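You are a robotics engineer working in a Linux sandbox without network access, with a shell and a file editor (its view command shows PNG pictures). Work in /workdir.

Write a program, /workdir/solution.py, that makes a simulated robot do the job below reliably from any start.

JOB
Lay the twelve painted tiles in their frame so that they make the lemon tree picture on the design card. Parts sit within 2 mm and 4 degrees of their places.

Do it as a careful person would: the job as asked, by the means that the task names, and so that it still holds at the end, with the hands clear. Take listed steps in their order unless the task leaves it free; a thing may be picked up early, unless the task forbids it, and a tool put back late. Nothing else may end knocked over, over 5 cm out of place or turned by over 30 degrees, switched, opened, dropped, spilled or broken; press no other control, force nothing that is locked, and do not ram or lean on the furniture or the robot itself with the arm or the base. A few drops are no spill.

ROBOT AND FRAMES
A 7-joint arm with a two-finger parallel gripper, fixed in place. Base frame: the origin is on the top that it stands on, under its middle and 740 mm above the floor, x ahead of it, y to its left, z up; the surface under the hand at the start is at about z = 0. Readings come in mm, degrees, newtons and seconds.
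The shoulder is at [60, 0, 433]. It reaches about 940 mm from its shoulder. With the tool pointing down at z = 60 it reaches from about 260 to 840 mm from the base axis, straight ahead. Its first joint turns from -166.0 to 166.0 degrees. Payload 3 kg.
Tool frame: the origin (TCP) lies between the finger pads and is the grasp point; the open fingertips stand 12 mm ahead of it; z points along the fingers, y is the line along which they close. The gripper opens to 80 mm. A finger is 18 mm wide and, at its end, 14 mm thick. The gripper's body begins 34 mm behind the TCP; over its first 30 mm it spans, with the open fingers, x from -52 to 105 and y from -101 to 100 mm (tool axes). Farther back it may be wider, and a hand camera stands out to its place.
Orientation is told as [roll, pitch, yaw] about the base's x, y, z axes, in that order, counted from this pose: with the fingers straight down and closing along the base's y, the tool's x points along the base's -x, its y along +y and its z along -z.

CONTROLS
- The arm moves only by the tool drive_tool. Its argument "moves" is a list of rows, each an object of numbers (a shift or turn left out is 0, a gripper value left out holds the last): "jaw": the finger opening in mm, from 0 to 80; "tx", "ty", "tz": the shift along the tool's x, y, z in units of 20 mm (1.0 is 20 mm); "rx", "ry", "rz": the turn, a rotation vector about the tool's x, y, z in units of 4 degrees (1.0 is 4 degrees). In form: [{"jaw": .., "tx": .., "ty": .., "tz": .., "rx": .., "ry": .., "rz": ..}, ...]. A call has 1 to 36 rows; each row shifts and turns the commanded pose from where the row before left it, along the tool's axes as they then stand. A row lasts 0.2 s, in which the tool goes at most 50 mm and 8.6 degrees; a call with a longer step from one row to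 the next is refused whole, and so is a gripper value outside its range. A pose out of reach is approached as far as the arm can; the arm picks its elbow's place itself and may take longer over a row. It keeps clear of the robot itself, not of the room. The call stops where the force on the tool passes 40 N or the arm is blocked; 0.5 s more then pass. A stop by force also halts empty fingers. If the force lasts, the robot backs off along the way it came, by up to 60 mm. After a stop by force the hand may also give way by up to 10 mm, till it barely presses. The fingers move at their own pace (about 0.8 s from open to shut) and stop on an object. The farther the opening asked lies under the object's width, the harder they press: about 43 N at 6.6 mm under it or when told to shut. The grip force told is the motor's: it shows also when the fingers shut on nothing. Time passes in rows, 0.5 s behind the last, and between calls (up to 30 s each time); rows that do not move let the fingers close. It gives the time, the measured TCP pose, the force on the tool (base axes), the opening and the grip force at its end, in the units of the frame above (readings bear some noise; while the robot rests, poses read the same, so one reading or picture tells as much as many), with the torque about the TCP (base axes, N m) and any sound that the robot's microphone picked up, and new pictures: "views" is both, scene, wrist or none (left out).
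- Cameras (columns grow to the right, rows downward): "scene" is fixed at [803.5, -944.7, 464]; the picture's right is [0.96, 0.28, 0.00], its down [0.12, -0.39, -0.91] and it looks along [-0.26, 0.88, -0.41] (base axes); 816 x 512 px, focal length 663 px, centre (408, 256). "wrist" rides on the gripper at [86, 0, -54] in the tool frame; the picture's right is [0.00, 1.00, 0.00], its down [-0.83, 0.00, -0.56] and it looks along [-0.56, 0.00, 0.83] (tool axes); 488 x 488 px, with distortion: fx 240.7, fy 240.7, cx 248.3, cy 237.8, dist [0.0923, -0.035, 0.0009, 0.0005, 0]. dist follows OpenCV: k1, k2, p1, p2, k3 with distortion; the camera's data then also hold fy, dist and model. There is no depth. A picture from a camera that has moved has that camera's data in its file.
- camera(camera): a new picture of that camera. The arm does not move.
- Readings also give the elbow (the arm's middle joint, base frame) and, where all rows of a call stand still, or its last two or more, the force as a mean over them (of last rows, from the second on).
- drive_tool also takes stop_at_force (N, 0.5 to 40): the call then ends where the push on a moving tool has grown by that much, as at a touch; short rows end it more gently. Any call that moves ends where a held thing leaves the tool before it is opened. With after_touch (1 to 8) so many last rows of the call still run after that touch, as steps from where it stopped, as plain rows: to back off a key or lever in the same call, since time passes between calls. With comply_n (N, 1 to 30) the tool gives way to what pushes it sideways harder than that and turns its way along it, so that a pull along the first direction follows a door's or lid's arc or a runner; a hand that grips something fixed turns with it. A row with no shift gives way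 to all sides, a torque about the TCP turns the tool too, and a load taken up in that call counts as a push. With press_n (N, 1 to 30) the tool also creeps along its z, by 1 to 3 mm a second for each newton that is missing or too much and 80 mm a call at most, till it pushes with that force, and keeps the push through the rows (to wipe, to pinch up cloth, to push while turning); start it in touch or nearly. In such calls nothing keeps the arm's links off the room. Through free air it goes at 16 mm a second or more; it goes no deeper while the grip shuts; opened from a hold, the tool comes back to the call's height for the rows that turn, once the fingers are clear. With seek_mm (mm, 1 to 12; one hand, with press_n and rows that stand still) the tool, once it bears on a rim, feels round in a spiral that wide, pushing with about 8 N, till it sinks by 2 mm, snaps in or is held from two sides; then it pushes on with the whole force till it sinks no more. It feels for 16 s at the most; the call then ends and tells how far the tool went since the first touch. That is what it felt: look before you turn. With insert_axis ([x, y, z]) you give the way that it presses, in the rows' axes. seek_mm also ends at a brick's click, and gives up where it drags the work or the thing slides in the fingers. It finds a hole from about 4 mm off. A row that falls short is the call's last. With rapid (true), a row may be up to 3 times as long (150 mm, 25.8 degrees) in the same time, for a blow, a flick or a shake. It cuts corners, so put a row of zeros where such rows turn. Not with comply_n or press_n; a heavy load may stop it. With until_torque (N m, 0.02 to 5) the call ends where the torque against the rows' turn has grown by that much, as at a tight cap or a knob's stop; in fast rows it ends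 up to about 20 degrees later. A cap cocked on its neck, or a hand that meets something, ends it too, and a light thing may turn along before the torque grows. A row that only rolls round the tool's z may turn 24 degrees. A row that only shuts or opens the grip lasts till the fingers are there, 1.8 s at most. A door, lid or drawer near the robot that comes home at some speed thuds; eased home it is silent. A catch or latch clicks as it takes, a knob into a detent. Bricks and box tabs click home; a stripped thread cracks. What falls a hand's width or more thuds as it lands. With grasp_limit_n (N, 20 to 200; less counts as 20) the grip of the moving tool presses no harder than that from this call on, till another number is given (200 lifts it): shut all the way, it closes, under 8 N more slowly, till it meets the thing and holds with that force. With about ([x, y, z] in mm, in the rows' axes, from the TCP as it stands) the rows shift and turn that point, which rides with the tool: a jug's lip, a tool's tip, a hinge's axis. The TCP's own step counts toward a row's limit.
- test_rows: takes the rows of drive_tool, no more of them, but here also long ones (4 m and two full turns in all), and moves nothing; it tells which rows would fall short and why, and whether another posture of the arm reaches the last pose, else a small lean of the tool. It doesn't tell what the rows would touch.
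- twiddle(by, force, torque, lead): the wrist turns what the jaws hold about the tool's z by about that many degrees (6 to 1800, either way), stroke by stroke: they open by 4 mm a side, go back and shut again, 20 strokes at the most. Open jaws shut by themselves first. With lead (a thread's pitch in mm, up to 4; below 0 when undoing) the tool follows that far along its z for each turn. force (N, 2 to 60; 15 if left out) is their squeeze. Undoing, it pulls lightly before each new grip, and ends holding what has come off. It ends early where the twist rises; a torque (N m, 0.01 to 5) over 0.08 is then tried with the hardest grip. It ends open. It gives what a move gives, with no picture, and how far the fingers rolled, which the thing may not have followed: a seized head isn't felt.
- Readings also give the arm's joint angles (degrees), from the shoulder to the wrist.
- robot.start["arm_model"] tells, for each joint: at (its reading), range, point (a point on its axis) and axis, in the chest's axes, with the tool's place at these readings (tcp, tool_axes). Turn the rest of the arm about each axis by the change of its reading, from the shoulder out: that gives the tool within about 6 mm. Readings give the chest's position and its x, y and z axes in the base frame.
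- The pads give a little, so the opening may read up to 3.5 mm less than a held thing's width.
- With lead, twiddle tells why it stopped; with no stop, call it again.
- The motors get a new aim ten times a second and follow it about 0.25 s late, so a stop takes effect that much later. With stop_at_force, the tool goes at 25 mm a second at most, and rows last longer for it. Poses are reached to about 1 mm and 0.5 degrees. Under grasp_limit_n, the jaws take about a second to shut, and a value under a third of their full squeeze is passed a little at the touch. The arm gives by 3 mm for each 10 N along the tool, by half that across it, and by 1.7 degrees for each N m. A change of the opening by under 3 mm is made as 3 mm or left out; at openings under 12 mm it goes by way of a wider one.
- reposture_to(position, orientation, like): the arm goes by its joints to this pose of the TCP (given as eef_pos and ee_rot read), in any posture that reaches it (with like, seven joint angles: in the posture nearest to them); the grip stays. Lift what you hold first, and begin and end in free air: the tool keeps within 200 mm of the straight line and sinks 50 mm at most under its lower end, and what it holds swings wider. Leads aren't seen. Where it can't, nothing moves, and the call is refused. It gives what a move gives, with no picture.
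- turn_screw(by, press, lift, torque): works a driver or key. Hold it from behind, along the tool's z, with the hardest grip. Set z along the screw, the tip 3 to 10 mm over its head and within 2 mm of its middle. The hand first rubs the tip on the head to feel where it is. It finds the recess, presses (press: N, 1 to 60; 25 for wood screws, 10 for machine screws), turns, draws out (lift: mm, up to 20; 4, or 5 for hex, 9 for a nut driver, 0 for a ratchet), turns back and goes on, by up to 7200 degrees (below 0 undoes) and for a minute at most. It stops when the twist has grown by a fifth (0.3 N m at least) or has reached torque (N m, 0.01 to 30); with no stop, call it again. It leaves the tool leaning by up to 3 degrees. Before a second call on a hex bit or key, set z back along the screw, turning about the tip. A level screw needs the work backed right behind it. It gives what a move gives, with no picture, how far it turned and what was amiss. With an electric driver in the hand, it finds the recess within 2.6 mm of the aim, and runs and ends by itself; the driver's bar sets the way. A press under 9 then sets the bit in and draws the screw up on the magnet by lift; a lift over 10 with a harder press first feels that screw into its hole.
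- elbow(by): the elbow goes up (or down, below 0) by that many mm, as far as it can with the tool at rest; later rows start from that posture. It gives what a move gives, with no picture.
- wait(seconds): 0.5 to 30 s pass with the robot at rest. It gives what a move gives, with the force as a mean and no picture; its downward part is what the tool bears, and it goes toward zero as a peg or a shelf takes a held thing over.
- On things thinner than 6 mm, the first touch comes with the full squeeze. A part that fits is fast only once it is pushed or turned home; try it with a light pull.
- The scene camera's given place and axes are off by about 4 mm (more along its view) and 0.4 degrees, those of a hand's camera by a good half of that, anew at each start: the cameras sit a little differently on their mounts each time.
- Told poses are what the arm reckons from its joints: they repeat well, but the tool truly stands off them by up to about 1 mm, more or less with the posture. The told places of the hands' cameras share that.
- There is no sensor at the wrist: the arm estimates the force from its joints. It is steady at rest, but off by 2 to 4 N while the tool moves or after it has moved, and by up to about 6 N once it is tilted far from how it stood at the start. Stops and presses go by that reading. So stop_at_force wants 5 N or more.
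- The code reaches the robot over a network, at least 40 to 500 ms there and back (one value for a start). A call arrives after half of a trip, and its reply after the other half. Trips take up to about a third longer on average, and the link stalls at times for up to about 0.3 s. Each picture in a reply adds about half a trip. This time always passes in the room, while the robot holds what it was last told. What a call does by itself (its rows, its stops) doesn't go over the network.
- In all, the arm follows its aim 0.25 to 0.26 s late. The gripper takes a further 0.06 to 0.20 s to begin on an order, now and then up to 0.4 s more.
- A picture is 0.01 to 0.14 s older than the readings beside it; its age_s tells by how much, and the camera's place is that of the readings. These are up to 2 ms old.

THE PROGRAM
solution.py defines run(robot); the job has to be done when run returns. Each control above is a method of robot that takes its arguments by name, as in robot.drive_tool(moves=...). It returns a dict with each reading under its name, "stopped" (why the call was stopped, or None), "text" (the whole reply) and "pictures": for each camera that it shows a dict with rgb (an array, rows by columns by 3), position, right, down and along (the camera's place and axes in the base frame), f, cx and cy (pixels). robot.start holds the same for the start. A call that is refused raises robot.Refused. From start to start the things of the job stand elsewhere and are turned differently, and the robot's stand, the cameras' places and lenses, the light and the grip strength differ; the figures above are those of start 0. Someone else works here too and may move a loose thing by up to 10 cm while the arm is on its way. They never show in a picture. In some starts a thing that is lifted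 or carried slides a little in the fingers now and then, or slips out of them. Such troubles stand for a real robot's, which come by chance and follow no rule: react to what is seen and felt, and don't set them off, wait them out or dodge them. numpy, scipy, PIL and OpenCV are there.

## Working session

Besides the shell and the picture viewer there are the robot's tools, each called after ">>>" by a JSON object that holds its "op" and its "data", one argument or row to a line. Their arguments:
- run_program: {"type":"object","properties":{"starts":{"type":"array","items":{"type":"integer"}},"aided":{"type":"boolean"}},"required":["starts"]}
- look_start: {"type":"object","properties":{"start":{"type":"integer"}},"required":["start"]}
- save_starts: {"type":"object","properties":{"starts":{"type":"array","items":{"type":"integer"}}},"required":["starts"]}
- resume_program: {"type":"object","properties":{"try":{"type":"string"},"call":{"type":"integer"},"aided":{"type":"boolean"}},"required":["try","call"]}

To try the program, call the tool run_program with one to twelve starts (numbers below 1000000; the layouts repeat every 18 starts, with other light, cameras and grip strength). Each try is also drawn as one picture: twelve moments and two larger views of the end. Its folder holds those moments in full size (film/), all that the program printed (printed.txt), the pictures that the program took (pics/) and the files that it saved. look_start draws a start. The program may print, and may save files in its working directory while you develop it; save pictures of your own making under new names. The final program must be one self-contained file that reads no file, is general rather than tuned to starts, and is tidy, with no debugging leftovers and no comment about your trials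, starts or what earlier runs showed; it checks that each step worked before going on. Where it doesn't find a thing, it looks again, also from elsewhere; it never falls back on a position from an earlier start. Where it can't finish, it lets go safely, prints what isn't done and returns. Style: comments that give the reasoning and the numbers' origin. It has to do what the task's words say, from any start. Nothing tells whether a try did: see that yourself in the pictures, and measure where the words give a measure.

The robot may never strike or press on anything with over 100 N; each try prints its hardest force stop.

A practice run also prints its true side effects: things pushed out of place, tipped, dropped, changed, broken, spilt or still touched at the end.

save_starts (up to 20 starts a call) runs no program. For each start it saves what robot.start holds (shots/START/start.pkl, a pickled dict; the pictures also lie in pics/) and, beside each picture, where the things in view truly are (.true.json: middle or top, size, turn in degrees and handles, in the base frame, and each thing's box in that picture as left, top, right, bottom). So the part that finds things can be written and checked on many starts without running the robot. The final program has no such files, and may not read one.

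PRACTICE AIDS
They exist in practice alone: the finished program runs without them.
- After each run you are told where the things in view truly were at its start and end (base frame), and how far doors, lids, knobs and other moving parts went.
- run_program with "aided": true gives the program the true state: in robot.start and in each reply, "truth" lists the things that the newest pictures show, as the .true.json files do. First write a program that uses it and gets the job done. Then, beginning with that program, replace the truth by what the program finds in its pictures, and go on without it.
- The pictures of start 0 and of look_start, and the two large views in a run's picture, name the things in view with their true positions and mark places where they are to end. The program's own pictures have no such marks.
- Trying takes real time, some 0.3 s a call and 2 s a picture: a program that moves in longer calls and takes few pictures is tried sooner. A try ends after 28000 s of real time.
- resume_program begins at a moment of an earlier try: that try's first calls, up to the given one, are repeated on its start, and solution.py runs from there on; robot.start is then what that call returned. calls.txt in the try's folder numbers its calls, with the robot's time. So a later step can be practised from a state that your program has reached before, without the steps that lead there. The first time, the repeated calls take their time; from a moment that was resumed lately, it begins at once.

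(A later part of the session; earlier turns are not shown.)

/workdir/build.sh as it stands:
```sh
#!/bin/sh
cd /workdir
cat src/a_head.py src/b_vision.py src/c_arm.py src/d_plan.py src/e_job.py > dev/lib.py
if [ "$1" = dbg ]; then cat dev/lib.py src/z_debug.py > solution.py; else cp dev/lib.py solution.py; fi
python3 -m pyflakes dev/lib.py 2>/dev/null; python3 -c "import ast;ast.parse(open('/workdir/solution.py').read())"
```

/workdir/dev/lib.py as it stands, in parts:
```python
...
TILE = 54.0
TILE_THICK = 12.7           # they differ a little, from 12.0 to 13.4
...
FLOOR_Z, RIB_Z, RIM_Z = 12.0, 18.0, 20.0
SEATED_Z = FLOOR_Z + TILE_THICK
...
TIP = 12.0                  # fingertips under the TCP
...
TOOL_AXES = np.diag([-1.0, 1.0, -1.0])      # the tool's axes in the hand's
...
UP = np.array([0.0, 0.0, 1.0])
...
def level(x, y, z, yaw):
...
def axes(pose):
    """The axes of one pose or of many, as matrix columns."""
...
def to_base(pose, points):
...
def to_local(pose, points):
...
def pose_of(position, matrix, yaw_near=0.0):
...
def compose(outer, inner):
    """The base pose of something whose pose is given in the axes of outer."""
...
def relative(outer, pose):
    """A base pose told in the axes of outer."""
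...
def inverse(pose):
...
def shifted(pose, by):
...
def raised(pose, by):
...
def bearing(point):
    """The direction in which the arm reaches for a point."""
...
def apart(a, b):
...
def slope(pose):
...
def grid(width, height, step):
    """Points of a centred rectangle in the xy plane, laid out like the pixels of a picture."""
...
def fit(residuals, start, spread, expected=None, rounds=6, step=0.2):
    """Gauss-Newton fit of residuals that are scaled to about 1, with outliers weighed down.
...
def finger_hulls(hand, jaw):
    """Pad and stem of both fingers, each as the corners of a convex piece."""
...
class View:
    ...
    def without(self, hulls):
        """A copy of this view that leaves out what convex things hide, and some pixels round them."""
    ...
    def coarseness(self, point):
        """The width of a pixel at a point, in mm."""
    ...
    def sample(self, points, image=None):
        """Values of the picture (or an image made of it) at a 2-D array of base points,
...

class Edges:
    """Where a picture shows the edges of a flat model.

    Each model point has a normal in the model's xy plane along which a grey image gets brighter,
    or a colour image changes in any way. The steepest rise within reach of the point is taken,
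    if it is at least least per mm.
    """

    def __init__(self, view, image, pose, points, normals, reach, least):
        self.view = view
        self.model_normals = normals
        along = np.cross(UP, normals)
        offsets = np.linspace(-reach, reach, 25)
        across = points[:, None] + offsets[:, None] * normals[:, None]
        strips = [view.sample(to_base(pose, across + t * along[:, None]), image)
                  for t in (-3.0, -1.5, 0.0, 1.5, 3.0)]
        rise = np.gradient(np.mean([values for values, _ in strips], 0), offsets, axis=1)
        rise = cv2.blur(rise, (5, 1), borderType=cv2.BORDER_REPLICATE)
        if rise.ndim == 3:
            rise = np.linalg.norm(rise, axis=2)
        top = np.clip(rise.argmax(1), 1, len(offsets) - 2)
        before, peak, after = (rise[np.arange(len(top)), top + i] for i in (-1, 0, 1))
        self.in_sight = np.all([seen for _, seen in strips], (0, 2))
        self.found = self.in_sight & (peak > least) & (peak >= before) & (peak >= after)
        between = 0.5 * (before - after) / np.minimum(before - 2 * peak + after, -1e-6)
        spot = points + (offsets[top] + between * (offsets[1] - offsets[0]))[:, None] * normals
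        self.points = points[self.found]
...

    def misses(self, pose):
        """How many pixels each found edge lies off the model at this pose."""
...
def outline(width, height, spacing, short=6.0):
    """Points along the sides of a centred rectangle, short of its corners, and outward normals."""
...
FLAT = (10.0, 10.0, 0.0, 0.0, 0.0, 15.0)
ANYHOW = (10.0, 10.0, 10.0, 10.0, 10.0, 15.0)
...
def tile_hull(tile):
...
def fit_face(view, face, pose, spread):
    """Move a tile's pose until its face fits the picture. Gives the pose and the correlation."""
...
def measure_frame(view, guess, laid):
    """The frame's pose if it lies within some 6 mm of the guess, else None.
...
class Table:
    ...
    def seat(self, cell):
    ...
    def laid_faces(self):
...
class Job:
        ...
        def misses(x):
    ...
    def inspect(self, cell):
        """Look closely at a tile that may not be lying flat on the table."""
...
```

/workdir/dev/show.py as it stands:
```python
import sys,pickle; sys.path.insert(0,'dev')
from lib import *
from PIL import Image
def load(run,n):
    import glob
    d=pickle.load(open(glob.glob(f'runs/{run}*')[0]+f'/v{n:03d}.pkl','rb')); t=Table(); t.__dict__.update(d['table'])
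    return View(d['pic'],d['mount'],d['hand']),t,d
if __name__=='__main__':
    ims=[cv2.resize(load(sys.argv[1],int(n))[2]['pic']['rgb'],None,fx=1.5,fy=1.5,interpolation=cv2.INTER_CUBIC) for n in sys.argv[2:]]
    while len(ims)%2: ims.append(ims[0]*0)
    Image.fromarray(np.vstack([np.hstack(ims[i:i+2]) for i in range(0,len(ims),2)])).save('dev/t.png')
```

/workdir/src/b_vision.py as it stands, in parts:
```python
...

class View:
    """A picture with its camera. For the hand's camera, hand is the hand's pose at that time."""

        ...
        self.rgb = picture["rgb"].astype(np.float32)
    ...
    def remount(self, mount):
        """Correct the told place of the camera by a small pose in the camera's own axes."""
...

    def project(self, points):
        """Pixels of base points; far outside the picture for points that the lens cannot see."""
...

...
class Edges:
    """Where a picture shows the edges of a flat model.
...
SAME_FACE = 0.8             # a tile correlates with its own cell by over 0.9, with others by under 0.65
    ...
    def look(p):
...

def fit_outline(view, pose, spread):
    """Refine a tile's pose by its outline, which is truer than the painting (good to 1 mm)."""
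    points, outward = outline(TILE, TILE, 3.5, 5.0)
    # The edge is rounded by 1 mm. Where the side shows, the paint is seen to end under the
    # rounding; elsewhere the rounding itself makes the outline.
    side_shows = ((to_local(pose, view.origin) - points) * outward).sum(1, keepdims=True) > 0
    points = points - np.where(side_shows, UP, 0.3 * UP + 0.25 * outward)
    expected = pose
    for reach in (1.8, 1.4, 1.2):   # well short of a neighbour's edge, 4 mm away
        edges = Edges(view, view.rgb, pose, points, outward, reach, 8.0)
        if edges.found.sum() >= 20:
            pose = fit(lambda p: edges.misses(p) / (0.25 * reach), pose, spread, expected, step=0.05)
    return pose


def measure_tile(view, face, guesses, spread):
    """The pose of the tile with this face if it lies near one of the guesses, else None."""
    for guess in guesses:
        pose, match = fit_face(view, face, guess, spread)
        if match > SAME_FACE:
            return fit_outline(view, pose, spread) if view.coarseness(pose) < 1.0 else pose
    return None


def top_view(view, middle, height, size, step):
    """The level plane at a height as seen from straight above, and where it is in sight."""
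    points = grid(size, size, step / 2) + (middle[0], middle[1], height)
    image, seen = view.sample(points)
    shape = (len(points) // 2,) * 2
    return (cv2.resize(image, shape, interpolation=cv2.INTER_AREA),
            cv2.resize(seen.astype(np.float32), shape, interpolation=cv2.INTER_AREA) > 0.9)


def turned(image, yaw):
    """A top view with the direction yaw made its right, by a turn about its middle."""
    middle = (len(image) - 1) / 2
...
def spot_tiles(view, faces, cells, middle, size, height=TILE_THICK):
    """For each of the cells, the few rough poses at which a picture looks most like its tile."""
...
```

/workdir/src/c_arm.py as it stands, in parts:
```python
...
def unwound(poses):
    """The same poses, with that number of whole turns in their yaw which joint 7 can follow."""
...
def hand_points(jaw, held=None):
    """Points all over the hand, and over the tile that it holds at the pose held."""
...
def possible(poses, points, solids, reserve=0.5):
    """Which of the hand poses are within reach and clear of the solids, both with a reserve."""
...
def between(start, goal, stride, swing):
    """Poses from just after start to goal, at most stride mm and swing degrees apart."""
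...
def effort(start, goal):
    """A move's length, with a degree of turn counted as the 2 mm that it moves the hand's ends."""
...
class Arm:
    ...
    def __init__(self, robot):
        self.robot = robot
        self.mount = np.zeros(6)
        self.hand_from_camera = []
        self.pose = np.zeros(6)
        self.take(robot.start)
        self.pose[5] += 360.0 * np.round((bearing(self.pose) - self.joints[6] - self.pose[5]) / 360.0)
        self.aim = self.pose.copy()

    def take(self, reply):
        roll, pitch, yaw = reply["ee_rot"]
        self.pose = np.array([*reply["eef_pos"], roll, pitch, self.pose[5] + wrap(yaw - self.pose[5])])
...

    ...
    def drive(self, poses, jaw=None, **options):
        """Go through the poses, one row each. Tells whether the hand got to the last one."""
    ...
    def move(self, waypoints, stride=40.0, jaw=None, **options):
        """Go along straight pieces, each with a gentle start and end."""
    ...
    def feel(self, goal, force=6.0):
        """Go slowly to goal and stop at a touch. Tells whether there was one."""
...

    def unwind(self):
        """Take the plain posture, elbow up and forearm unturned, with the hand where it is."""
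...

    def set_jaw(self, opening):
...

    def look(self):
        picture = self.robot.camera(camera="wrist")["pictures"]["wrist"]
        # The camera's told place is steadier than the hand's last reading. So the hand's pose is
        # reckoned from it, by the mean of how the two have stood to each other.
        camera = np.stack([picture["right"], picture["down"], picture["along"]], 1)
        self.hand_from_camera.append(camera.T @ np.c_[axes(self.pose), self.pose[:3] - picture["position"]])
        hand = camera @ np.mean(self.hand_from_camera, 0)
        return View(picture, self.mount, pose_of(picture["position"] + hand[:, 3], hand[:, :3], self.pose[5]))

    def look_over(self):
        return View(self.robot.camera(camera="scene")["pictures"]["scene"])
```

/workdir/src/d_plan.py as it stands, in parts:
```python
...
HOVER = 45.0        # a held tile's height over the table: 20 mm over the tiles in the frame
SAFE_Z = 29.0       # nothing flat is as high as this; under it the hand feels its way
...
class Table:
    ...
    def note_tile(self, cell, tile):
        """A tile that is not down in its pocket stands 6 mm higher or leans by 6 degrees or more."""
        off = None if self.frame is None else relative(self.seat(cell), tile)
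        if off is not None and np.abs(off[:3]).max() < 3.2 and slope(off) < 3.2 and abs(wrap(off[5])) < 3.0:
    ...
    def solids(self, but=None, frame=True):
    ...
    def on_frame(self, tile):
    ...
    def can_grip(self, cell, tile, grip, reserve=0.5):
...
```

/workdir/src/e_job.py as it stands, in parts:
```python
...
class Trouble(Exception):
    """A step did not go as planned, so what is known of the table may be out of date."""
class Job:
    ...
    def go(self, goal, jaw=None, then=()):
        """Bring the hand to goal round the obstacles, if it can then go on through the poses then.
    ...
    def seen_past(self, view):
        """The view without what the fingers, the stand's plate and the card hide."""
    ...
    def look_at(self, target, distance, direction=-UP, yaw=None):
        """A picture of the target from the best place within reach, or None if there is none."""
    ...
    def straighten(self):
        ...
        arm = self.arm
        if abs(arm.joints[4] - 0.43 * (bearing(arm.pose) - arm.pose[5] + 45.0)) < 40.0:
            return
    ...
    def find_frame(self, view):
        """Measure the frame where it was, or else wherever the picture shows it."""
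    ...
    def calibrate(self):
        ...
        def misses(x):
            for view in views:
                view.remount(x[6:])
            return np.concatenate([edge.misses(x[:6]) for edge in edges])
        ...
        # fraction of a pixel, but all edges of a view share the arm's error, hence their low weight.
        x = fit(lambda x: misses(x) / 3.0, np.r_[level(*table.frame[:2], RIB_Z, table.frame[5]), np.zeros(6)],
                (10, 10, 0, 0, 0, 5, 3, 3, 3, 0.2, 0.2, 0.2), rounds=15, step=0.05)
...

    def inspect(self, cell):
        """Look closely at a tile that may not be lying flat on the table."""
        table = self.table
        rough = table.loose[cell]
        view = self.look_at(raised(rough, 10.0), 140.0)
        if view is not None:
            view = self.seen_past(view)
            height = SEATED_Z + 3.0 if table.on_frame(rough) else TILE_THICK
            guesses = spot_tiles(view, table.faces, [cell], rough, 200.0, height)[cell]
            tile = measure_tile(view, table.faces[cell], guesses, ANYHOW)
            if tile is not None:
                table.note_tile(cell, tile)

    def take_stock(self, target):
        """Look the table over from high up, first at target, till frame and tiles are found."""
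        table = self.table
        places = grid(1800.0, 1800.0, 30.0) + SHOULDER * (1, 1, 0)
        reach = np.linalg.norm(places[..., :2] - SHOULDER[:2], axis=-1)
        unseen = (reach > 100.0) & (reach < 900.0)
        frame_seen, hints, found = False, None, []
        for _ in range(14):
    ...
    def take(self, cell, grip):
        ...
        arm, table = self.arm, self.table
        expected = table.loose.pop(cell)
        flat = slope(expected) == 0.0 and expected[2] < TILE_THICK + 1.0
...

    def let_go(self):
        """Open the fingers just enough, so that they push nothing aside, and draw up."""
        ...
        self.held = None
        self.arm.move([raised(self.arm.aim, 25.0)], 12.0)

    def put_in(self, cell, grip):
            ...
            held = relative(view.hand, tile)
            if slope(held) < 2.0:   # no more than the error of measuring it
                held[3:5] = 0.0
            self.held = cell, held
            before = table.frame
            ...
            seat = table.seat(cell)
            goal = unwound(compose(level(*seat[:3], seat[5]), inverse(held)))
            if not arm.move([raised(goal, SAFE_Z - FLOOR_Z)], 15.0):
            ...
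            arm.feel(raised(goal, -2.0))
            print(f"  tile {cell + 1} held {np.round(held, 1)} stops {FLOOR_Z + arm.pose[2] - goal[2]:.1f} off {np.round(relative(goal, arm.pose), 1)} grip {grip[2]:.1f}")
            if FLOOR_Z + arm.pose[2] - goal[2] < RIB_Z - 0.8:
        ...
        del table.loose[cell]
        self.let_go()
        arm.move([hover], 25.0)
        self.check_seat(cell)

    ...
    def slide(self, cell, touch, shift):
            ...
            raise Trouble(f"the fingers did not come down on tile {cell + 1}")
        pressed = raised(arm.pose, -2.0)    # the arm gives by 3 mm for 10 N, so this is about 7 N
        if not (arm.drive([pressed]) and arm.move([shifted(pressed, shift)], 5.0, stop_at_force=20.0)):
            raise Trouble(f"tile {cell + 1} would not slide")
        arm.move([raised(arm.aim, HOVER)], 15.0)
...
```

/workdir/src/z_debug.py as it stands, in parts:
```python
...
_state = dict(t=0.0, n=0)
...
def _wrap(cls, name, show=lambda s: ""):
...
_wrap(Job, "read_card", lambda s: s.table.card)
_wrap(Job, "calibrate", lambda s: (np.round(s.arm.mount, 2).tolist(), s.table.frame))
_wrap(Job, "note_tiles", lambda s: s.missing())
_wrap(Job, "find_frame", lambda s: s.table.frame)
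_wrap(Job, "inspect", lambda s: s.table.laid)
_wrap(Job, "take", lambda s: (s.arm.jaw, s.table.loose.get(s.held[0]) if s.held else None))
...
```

View /workdir/dev/t.png

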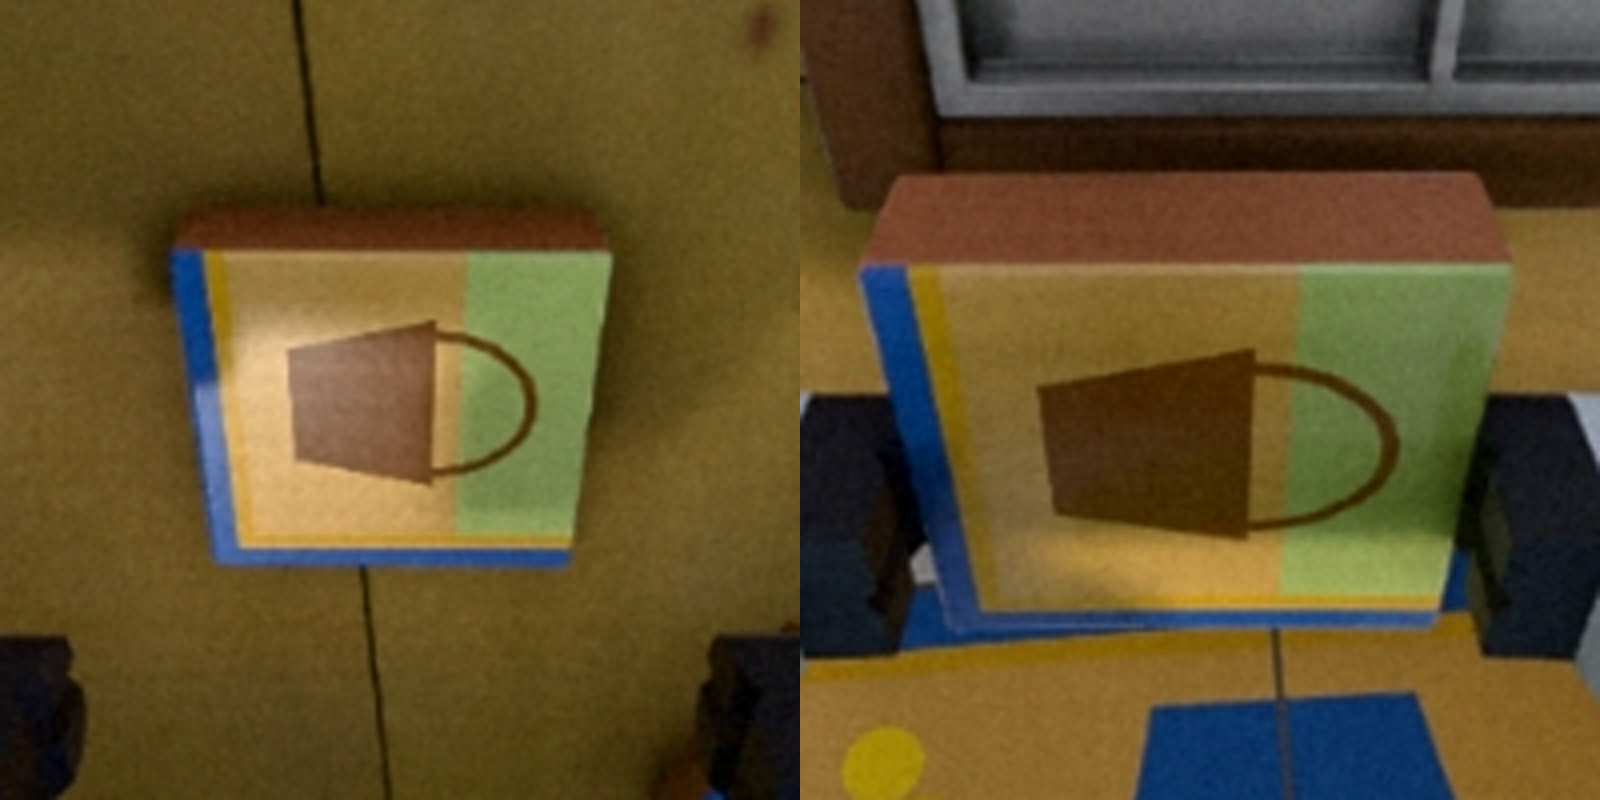

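```bash
cd /workdir && cat > dev/t_out3.py <<'EOF'
import sys,re,glob; sys.path.insert(0,'dev')
from show import *
import lib, inspect
np.set_printoptions(precision=2,suppress=True,linewidth=200,sign=' ',floatmode='fixed')
run='010'
src=inspect.getsource(Edges).replace('class Edges','class Edges2').replace('least):','least, frac=1.0):').replace('''top = np.clip(rise.argmax(1), 1, len(offsets) - 2)''','''crest = (rise[:, 1:-1] >= rise[:, :-2]) & (rise[:, 1:-1] >= rise[:, 2:])
        top = 1 + np.argmax(crest & (rise[:, 1:-1] >= frac * (rise[:, 1:-1] * crest).max(1, keepdims=True)), 1)''')
exec(src)
def fo(view, pose, spread,frac,thin,reaches=(1.8,1.4,1.2)):
    points, outward = outline(TILE, TILE, 3.5, 5.0)
    to=to_local(pose, view.origin) - points
    wall = (to * outward).sum(1)/to[:,2]*6.7
    points = points - np.where(wall[:,None]>0, 0.7*UP, 0.3 * UP)
    keep=(wall<0)|(wall>thin); points,outward=points[keep],outward[keep]
    expected = pose
    for reach in reaches:
        edges = Edges2(view, view.rgb, pose, points, outward, reach, 8.0,frac)
        if edges.found.sum() >= 20:
            pose = fit(lambda p: edges.misses(p) / (0.25 * reach), pose, spread, expected, step=0.05)
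    return pose,np.sum(np.abs(edges.misses(pose))<0.5)/len(points)
S=[]
for n in range(15,131):
    v,t,d=load(run,n); v=v.without(finger_hulls(v.hand,d['jaw'])+([tile_hull(compose(v.hand,d['held'][1]))] if d['held'] else []))
    if v.hand[2]>130: continue
    fr=measure_frame(v,t.frame,t.laid_faces())
    if fr is None: continue
    t.frame=fr
    for c in t.laid|{c for c in (8,10) if c in t.loose and apart(t.loose[c],t.seat(c))<6}:
        s=t.seat(c)
        if v.sample(to_base(s,grid(60,60,4)))[1].all() and v.coarseness(s)<0.75:
            p,m=fit_face(v,t.faces[c],s,ANYHOW); pf,mf=fit_face(v,t.faces[c],s,FLAT); p2,m2=fit_face(v,t.faces[c],s,(10,10,2,2,2,15))
            if m>0.8: S.append((n,c,v,s,p,pf,p2,m,mf))
print(len(S))
def stats(name,f):
    E=np.array([[*relative(s[3],q)[:3],slope(relative(s[3],q))] for s in S for q in [f(s)]]); E[:,2]-=np.array([.12*s[1]-.7 for s in S])
    print(f'{name:28s} z mean %.2f sd %.2f max %.1f | tilt med %.1f 90%% %.1f max %.1f | xy max %.1f'%(E[:,2].mean(),E[:,2].std(),np.abs(E[:,2]).max(),np.median(E[:,3]),np.percentile(E[:,3],90),E[:,3].max(),np.abs(E[:,:2]).max()),[(s[0],s[1]) for s,e in zip(S,E) if e[3]>2.7][:10])
stats('face',lambda s:s[4]); stats('face tight',lambda s:s[6])
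for frac,thin in ((1,0),(.5,0),(.3,0),(1,2.),(.4,1.)):
    stats(f'from any {frac} {thin}',lambda s:fo(s[2],s[4],ANYHOW,frac,thin)[0])
    stats(f'from flat {frac} {thin}',lambda s:fo(s[2],s[5],ANYHOW,frac,thin)[0])
    stats(f'best {frac} {thin}',lambda s:max((fo(s[2],p,ANYHOW,frac,thin) for p in s[4:6]),key=lambda r:r[1])[0])
print('match flat/any', np.percentile([s[7]-s[8] for s in S],[50,90,100]))
EOF
time python3 dev/t_out3.py
```

```text
37
face                         z mean 1.71 sd 1.38 max 5.9 | tilt med 0.9 90% 2.5 max 4.0 | xy max 3.7 [(40, 10), (92, 8), (93, 9), (93, 10)]
face tight                   z mean 1.61 sd 1.24 max 5.8 | tilt med 1.0 90% 2.3 max 3.6 | xy max 3.6 [(92, 8), (93, 9), (93, 10)]
from any 1 0                 z mean -0.00 sd 1.36 max 5.2 | tilt med 0.9 90% 3.8 max 6.3 | xy max 2.4 [(24, 8), (26, 4), (35, 10), (36, 10), (37, 10), (54, 6), (93, 10)]
from flat 1 0                z mean -0.27 sd 0.86 max 2.4 | tilt med 0.8 90% 3.2 max 4.2 | xy max 2.4 [(24, 8), (25, 8), (26, 4), (35, 10), (36, 10), (37, 10), (54, 6)]
best 1 0                     z mean -0.27 sd 0.85 max 2.5 | tilt med 0.8 90% 3.2 max 4.2 | xy max 2.3 [(24, 8), (26, 4), (35, 10), (36, 10), (37, 10), (54, 6)]
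from any 0.5 0               z mean -0.23 sd 1.43 max 5.1 | tilt med 0.9 90% 4.0 max 9.5 | xy max 2.8 [(24, 8), (26, 4), (35, 10), (36, 10), (37, 10), (40, 10), (60, 8), (93, 10), (103, 3)]
from flat 0.5 0              z mean -0.49 sd 0.93 max 2.5 | tilt med 0.9 90% 3.8 max 4.2 | xy max 2.6 [(24, 8), (25, 8), (26, 4), (35, 10), (36, 10), (37, 10), (60, 8), (103, 3)]
best 0.5 0                   z mean -0.49 sd 0.94 max 2.6 | tilt med 0.8 90% 3.8 max 4.2 | xy max 2.8 [(24, 8), (26, 4), (35, 10), (36, 10), (37, 10), (60, 8), (103, 3)]
from any 0.3 0               z mean -0.43 sd 1.35 max 5.1 | tilt med 0.9 90% 2.9 max 10.2 | xy max 2.8 [(24, 8), (25, 8), (26, 4), (40, 10), (60, 8), (93, 10)]
from flat 0.3 0              z mean -0.67 sd 0.76 max 2.5 | tilt med 0.9 90% 2.7 max 3.8 | xy max 2.6 [(24, 8), (25, 8), (26, 4), (40, 10), (60, 8)]
best 0.3 0                   z mean -0.68 sd 0.77 max 2.6 | tilt med 0.8 90% 2.8 max 3.8 | xy max 2.8 [(24, 8), (25, 8), (26, 4), (40, 10), (60, 8)]
from any 1 2.0               z mean 0.04 sd 1.45 max 5.8 | tilt med 0.8 90% 2.3 max 14.0 | xy max 3.4 [(26, 4), (40, 10), (93, 10), (112, 1)]
from flat 1 2.0              z mean -0.26 sd 1.36 max 6.3 | tilt med 0.6 90% 1.7 max 5.2 | xy max 3.6 [(26, 4), (112, 1)]
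best 1 2.0                   z mean -0.15 sd 1.34 max 5.8 | tilt med 0.7 90% 1.7 max 4.8 | xy max 3.4 [(26, 4), (112, 1)]
from any 0.4 1.0             z mean -0.10 sd 1.64 max 5.1 | tilt med 0.8 90% 3.6 max 10.6 | xy max 3.1 [(26, 4), (37, 10), (40, 10), (93, 10), (112, 1)]
from flat 0.4 1.0            z mean -0.43 sd 1.27 max 5.5 | tilt med 0.7 90% 2.2 max 5.5 | xy max 3.5 [(26, 4), (40, 10), (62, 8), (112, 1)]
best 0.4 1.0                 z mean -0.27 sd 1.40 max 5.5 | tilt med 0.7 90% 2.3 max 10.6 | xy max 3.5 [(26, 4), (40, 10), (62, 8), (112, 1)]
match flat/any [ 0.00  0.01  0.01]
real	0m40.575s
user	0m39.917s
sys	0m0.260s
```

```bash
cd /workdir && cat > dev/ed.py <<'EOF'
def sub(path, old, new):
    path = '/workdir/src/' + path
    s = open(path).read()
    assert s.count(old) == 1, (path, old, s.count(old))
    open(path, 'w').write(s.replace(old, new))
def span(path, first, last, new):
    """replace from first up to (not including) last"""
    path = '/workdir/src/' + path
    s = open(path).read()
    assert s.count(first) == 1, (path, first, s.count(first))
    a = s.index(first); b = s.index(last, a + 1) if last else len(s)
    open(path, 'w').write(s[:a] + new + s[b:])
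EOF
python3 - <<'EOF'
import sys; sys.path.insert(0,'dev')
from ed import *
span('b_vision.py', 'class View:', '    def project(self, points):', '''def told_place(picture):
    """The camera's pose as the picture tells it, with x to the right, y down and z ahead."""
    return pose_of(picture["position"], np.stack([picture["right"], picture["down"], picture["along"]], 1))


class View:
    """A picture with its camera. The hand's camera is placed by the hand's pose and its mount."""

    def __init__(self, picture, hand=None, mount=None):
        self.rgb = picture["rgb"].astype(np.float32)
        self.lens = picture
        self.hand = hand
        self.open = np.ones(self.rgb.shape[:2], np.uint8)
        self.place(told_place(picture) if hand is None else compose(hand, mount))
        if hand is not None:    # the hand's body fills the picture's lower edge
            body = self.project(to_base(hand, (-22.0, 0.0, 34.0)))
            self.open[int(body[1]) - 8:] = 0

    def place(self, camera):
        self.origin, self.axes = camera[:3], axes(camera)

''')
span('b_vision.py', 'def fit_outline(', 'def top_view(', '''def fit_outline(view, pose, spread):
    """Refine a tile's pose by its outline, which is truer than the painting (good to 1 mm).

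    Also gives the number of outline points that fit.
    """
    points, outward = outline(TILE, TILE, 3.5, 5.0)
    # A side that shows as a thin strip has two edges that cannot be told apart, so it is left out.
    # The paint runs 0.7 mm down a side that shows; elsewhere the rounded edge makes the outline.
    to_camera = to_local(pose, view.origin) - points
    strip = (SEATED_Z - RIB_Z) * (to_camera * outward).sum(1) / to_camera[:, 2]
    clear = (strip < 0.0) | (strip > 2.0)
    points, outward = (points - np.outer(np.where(strip > 0.0, 0.7, 0.3), UP))[clear], outward[clear]
    expected = pose
    for reach in (1.8, 1.4, 1.2):   # well short of a neighbour's edge, 4 mm away
        edges = Edges(view, view.rgb, pose, points, outward, reach, 8.0)
        if edges.found.sum() < 20:
            return pose, 0
        pose = fit(lambda p: edges.misses(p) / (0.25 * reach), pose, spread, expected, step=0.05)
    return pose, np.sum(np.abs(edges.misses(pose)) < 0.5)


def measure_tile(view, face, guesses, spread):
    """The pose of the tile with this face if it lies near one of the guesses, else None."""
    for guess in guesses:
        # The painting alone may put the height 5 mm wrong, so the guess's own height is tried too.
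        fits = [fit_face(view, face, guess, freedom) for freedom in sorted({FLAT, spread})]
        poses = [pose for pose, match in fits if match > SAME_FACE]
        if poses and view.coarseness(poses[-1]) > 1.0:
            return poses[-1]
        if poses:
            return max((fit_outline(view, pose, spread) for pose in poses), key=lambda found: found[1])[0]
    return None


''')
span('c_arm.py', '        self.mount = np.zeros(6)\n', '    def take(self, reply):', '''        self.pose = np.zeros(6)
        self.take(robot.start)
        self.pose[5] += 360.0 * np.round((bearing(self.pose) - self.joints[6] - self.pose[5]) / 360.0)
        self.aim = self.pose.copy()
        self.mount = relative(self.pose, told_place(robot.start["pictures"]["wrist"]))

''')
span('c_arm.py', '    def look(self):', '    def look_over(self):', '''    def look(self):
        # The picture comes with readings of the hand at rest. The camera is placed by those: its
        # own told place stands about 1 mm off them, by an amount that changes with the posture.
        reply = self.robot.drive_tool(moves=[{"tz": 0.0}], views="wrist")
        self.take(reply)
        return View(reply["pictures"]["wrist"], self.pose, self.mount)

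''')
sub('c_arm.py', '''    def unwind(self):''', '''    def wipe(self, shift):
        """Press straight down on what the hand touches and draw it along by shift."""
        # The force reading is off by up to 6 N, and the first rows stand still while it builds up.
        poses = [self.aim] * 4 + list(between(self.aim, shifted(self.aim, shift), 8.0, 1.0))
        return self.drive(poses, press_n=9.0, insert_axis=list(map(float, -UP @ axes(self.aim) @ TOOL_AXES)))

    def unwind(self):''')
sub('e_job.py', '''                view.remount(x[6:])''', '''                view.place(compose(view.hand, x[6:]))''')
sub('e_job.py', '''table.frame[5]), np.zeros(6)],''', '''table.frame[5]), self.arm.mount],''')
sub('d_plan.py', '''        """A tile that is not down in its pocket stands 6 mm higher or leans by 6 degrees or more."""
''', '''        """A tile that lies on a rib or on the rim stands 6 mm higher or leans by 6 degrees or more."""
        if abs(tile[2] - TILE_THICK) < 3.2 and slope(tile) < 3.2:
            tile = level(*tile[:2], TILE_THICK, tile[5])
''')
span('e_job.py', '    def inspect(self, cell):', '    def take_stock(', '''    def inspect(self, cell):
        """Look closely at a tile that may not be lying flat, squarely from one side if possible."""
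        table, arm = self.table, self.arm
        rough = table.loose[cell]
        poses = unwound([level(*rough[:2], SEATED_Z + 55.0, rough[5] + turn) for turn in (0, 90, 180, 270)])
        poses = poses[possible(poses, hand_points(80.0), table.solids(), 5.0)]
        if any(self.go(pose, 80.0) for pose in sorted(poses, key=lambda pose: effort(arm.aim, pose))):
            view = arm.look()
        else:
            view = self.look_at(raised(rough, 10.0), 140.0)
        if view is not None:
            view = self.seen_past(view)
            height = SEATED_Z + 3.0 if table.on_frame(rough) else TILE_THICK
            guesses = spot_tiles(view, table.faces, [cell], rough, 200.0, height)[cell]
            tile = measure_tile(view, table.faces[cell], guesses, ANYHOW)
            if tile is not None:
                self.find_frame(view.without([tile_hull(tile)]))
                table.note_tile(cell, tile)

''')
span('e_job.py', '        expected = table.loose.pop(cell)', '    def let_go(self):', '''        tile = measure_tile(self.seen_past(arm.look()), table.faces[cell], [table.loose.pop(cell)], ANYHOW)
        if tile is None:
            raise Trouble(f"tile {cell + 1} is not where it was")
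        table.note_tile(cell, tile)
        tile = table.loose.get(cell)
        if tile is None or not table.can_grip(cell, tile, grip):
            return False
        goal = unwound(compose(tile, grip))
        above = compose(goal, level(0.0, 0.0, SAFE_Z - (grip[2] - TIP + TILE_THICK), 0.0))
        if not arm.move([above], 15.0) or arm.feel(goal) and arm.pose[2] > goal[2] + 1.0:
            raise Trouble(f"the fingers met something beside tile {cell + 1}")
        arm.set_jaw(0.0)
        if abs(arm.jaw - (TILE - 1.2)) > 2.0:   # the pads give by 1.2 mm
            raise Trouble(f"the grip on tile {cell + 1} failed")
        self.held = cell, inverse(raised(grip, arm.pose[2] - goal[2]))
        if not arm.move([compose(goal, level(0.0, 0.0, HOVER, 0.0))], 15.0):
            raise Trouble(f"tile {cell + 1} did not come up")
        return True

''')
sub('e_job.py', '''        self.arm.move([raised(self.arm.aim, 25.0)], 12.0)''', '''        self.arm.move([raised(self.arm.aim, HOVER)], 12.0)''')
sub('e_job.py', '''            if slope(held) < 2.0:   # no more than the error of measuring it
                held[3:5] = 0.0
''', '''            # Unless it has slipped, the height at which it was taken tells best where its underside is.
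            if slope(held) < 2.0 and abs(held[2] - self.held[1][2]) < 2.0:
                held[2:5] = self.held[1][2], 0.0, 0.0
''')
sub('e_job.py', "compose(level(*seat[:3], seat[5]), inverse(held))", "compose(level(*seat[:2], SEATED_Z, seat[5]), inverse(held))")
sub('e_job.py', '''held {np.round(held, 1)} stops''', '''held {np.round(relative(view.hand, tile), 1)} z {held[2]:.1f} stops''')
sub('e_job.py', '''        self.let_go()
        arm.move([hover], 25.0)
''', '''        self.let_go()
''')
span('e_job.py', '        pressed = raised(arm.pose, -2.0)', '            raise Trouble(f"tile {cell + 1} would not slide")', '''        if not arm.wipe(shift):
''')
sub('e_job.py', "+ 45.0)) < 40.0:", "+ 45.0)) < 45.0:")
sub('z_debug.py', '''_wrap(Job, "calibrate", lambda s: (np.round(s.arm.mount, 2).tolist(), s.table.frame))''', '''_wrap(Job, "calibrate", lambda s: (np.round(s.arm.mount, 2).tolist(), s.table.frame))
_wrap(Arm, "wipe", lambda s: (s.pose, _state["reply"]["ft_force"]))''')
sub('z_debug.py', '''_wrap(Job, "inspect", lambda s: s.table.laid)''', '''_wrap(Job, "inspect", lambda s: (s.table.laid, {c: relative(s.table.seat(c), t) for c, t in s.table.loose.items() if s.table.on_frame(t)}))''')
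EOF
sed -i "s/return View(d\['pic'\],d\['mount'\],d\['hand'\]),t,d/return View(d['pic'],d['hand'],d['mount']),t,d/" dev/show.py
./build.sh dbg; sed -n '/def put_in/,/def put_down/p' src/e_job.py
```

```text
    def put_in(self, cell, grip):
        """Carry the held tile to its pocket, let it in, and see whether it lies there."""
        arm, table = self.arm, self.table
        for _ in range(5):
            hover = table.hover(cell, grip)
            if hover is None or not self.go(hover):
                raise Trouble(f"the pocket of tile {cell + 1} is out of reach")
            view = arm.look()
            tile = measure_tile(view, table.faces[cell], [compose(view.hand, self.held[1])], ANYHOW)
            if tile is None:
                raise Trouble(f"tile {cell + 1} is not in the fingers as it should be")
            held = relative(view.hand, tile)
            # Unless it has slipped, the height at which it was taken tells best where its underside is.
            if slope(held) < 2.0 and abs(held[2] - self.held[1][2]) < 2.0:
                held[2:5] = self.held[1][2], 0.0, 0.0
            self.held = cell, held
            before = table.frame
            if not self.find_frame(self.seen_past(view).without([tile_hull(tile)])):
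                raise Trouble("the frame is not where it was")
            if apart(before, table.frame) > 10.0 or abs(before[5] - table.frame[5]) > 4.0:
                continue
            seat = table.seat(cell)
            goal = unwound(compose(level(*seat[:2], SEATED_Z, seat[5]), inverse(held)))
            if not arm.move([raised(goal, SAFE_Z - FLOOR_Z)], 15.0):
                raise Trouble("a move was stopped")
            arm.feel(raised(goal, -2.0))
            print(f"  tile {cell + 1} held {np.round(relative(view.hand, tile), 1)} z {held[2]:.1f} stops {FLOOR_Z + arm.pose[2] - goal[2]:.1f} off {np.round(relative(goal, arm.pose), 1)} grip {grip[2]:.1f}")
            if FLOOR_Z + arm.pose[2] - goal[2] < RIB_Z - 0.8:
                break
            arm.move([raised(arm.aim, 20.0)], 10.0)
        else:
            raise Trouble(f"tile {cell + 1} does not go into its pocket")
        del table.loose[cell]
        self.let_go()
        self.check_seat(cell)

    def check_seat(self, cell):
        table = self.table
        tile = measure_tile(self.seen_past(self.arm.look()), table.faces[cell], [table.seat(cell)], ANYHOW)
        if tile is None:
            raise Trouble(f"tile {cell + 1} is not in its pocket")
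        print(f"  tile {cell + 1} lies {np.round(relative(table.seat(cell), tile), 1)}")
        table.note_tile(cell, tile)

    def put_down(self, spot):
```

>>> {"op": "run_program", "data": {
  "starts": [0]
}}

```text
start 0: the program ran to its end; ended at 472 s after 257 calls; force stops 0; side effects: none; picture: runs/014_start0/film.png
truly, at the start (base frame, mm): tile frame middle [534.0, -112.0, 10.0], turned 46.0 degrees; painted tile middle [809.0, -359.0, 6.0], turned 31.0 degrees; painted tile middle [260.0, -29.0, 6.0], turned -82.0 degrees; painted tile middle [839.0, -259.0, 6.0], turned 136.0 degrees; painted tile middle [536.0, 153.0, 6.0], turned -55.0 degrees; painted tile middle [584.0, -339.0, 6.0], turned 32.0 degrees; painted tile middle [671.0, -369.0, 6.0], turned -134.0 degrees; painted tile middle [339.0, -91.0, 6.0], turned 50.0 degrees; painted tile middle [291.0, 140.0, 6.0], turned 22.0 degrees; painted tile middle [739.0, -212.0, 7.0], turned 89.0 degrees; painted tile middle [386.0, 29.0, 7.0], turned -78.0 degrees; painted tile middle [500.0, -427.0, 7.0], turned -124.0 degrees; painted tile middle [412.0, 132.0, 7.0], turned 131.0 degrees; design card middle [763.0, 46.0, 133.0], turned -41.0 degrees
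truly, at the end (base frame, mm): tile frame middle [535.0, -112.0, 10.0], turned 46.0 degrees; painted tile middle [432.0, -135.0, 18.0], turned 46.0 degrees; painted tile middle [473.0, -93.0, 18.0], turned 47.0 degrees; painted tile middle [513.0, -51.0, 18.0], turned 47.0 degrees; painted tile middle [552.0, -10.0, 18.0], turned 46.0 degrees; painted tile middle [475.0, -175.0, 18.0], turned 46.0 degrees; painted tile middle [515.0, -133.0, 18.0], turned 47.0 degrees; painted tile middle [554.0, -91.0, 18.0], turned 47.0 degrees; painted tile middle [595.0, -49.0, 18.0], turned 46.0 degrees; painted tile middle [516.0, -215.0, 19.0], turned 47.0 degrees; painted tile middle [556.0, -173.0, 19.0], turned 46.0 degrees; painted tile middle [597.0, -131.0, 19.0], turned 46.0 degrees; painted tile middle [636.0, -89.0, 19.0], turned 47.0 degrees; design card middle [763.0, 46.0, 133.0], turned -41.0 degrees
y [-57.  57.   0.]
  [360s] wipe [] True (array([ 786.7, -193.4,   28.6,  -25.5,   -0.5,   71.8]), [3.2, -3.3, 8.4])
    [366s] look 38 at [ 783.6 -205.5   66.4    0.    -0.1   46.8] q [-18  69   3  64  -3  48 -61]
  [373s] take [2] True (52.8, array([ 783.4, -203.8,   12.7,    0. ,    0. ,  136.6]))
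    [378s] look 39 at [548.3 -85.5  65.2  -0.3  -0.6 -43.5] q [  4  38  -9 131  25  12  15]
  [378s] find_frame [] True [ 534.4 -113.1   18.3    0.    -0.1   46.5]
  tile 3 held [   1.    -0.3   -8.7    0.5   -0.1 -269.9] z -7.8 stops 16.0 off [ 0.5  0.4  4.  -0.  -0.2  0.2] grip 8.3
    [387s] look 40 at [512.  -51.2  81.4   0.   -0.2 -43.9] q [  6  32  -8 140  27   9  17]
  tile 3 lies [ 0.7 -0.2 -0.5  0.4  0.6  0.1]
  slide tile 8 [305. 139.  25.   0.   0.  30.] by [50.  0.  0.]
  [400s] wipe [] True (array([353.4, 140.2,  25. ,   0.1,   0.1,  29.5]), [-7.1, 2.4, 11.0])
    [405s] look 41 at [341.8 139.5  64.4  -0.3   0.1  22.5] q [ 24  30   5 162  14 -13  -7]
  [413s] take [7] True (52.8, array([339.6, 138.9,  12.7,   0. ,   0. ,  22.4]))
    [417s] look 42 at [629.1 -12.9  66.1   0.1  -0.2  46.5] q [ -6  43   4 118  -7  20 -43]
  [417s] find_frame [] True [ 535.1 -113.1   17.7    0.     0.1   46.5]
  tile 8 held [ 0.4 -0.5 -7.9  0.6 -0.3  0.3] z -8.1 stops 16.1 off [-0.1 -0.2  4.1 -0.3  0.1  0.2] grip 8.3
    [426s] look 43 at [594.3 -49.8  81.1  -0.3   0.   46.4] q [-10  38   3 126  -8  17 -46]
  tile 8 lies [ 0.8  0.1  0.3 -0.2  0.1 -0.1]
  slide tile 1 [ 809. -343.   27.    0.  -25.  -26.] by [-57.  57.   0.]
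  [440s] wipe [] True (array([ 754.1, -287.5,   26.9,    0.3,  -25.3,  -25.6]), [3.9, -2.7, 8.2])
    [446s] look 44 at [ 753.2 -307.    66.7   -0.4   -0.1  -58.8] q [-14  72 -16  60  20  51  27]
  [454s] take [0] True (52.8, array([ 753.2, -302.6,   12.7,    0. ,    0. ,   31.2]))
    [459s] look 45 at [ 469.9 -171.1   66.8   -0.1    0.   -43.5] q [-13  34  -4 141  25   6   2]
  [459s] find_frame [] True [ 534.6 -113.2   18.3    0.     0.1   46.3]
  tile 1 held [   0.5   -0.6   -8.4   -1.1   -0.4 -269.6] z -7.7 stops 16.3 off [0.1 0.  4.3 0.1 0.3 0.1] grip 8.3
    [467s] look 46 at [ 432.8 -135.1   81.6    0.1    0.3  -44.1] q [-13  29  -1 150  27   2   3]
  tile 1 lies [-0.2 -0.1 -0.8  0.7  0.1 -0.1]
    [472s] look 47 at [485.6 -84.4 298.    0.   -0.4 -30.2] q [ 10  -8 -22 149  -5  38  22]
  [472s] find_frame [] True [ 535.7 -112.5   18.    -0.     0.    46.2]
  [472s] note_tiles [] [] []
Done: all twelve tiles lie in the frame as on the card.
```

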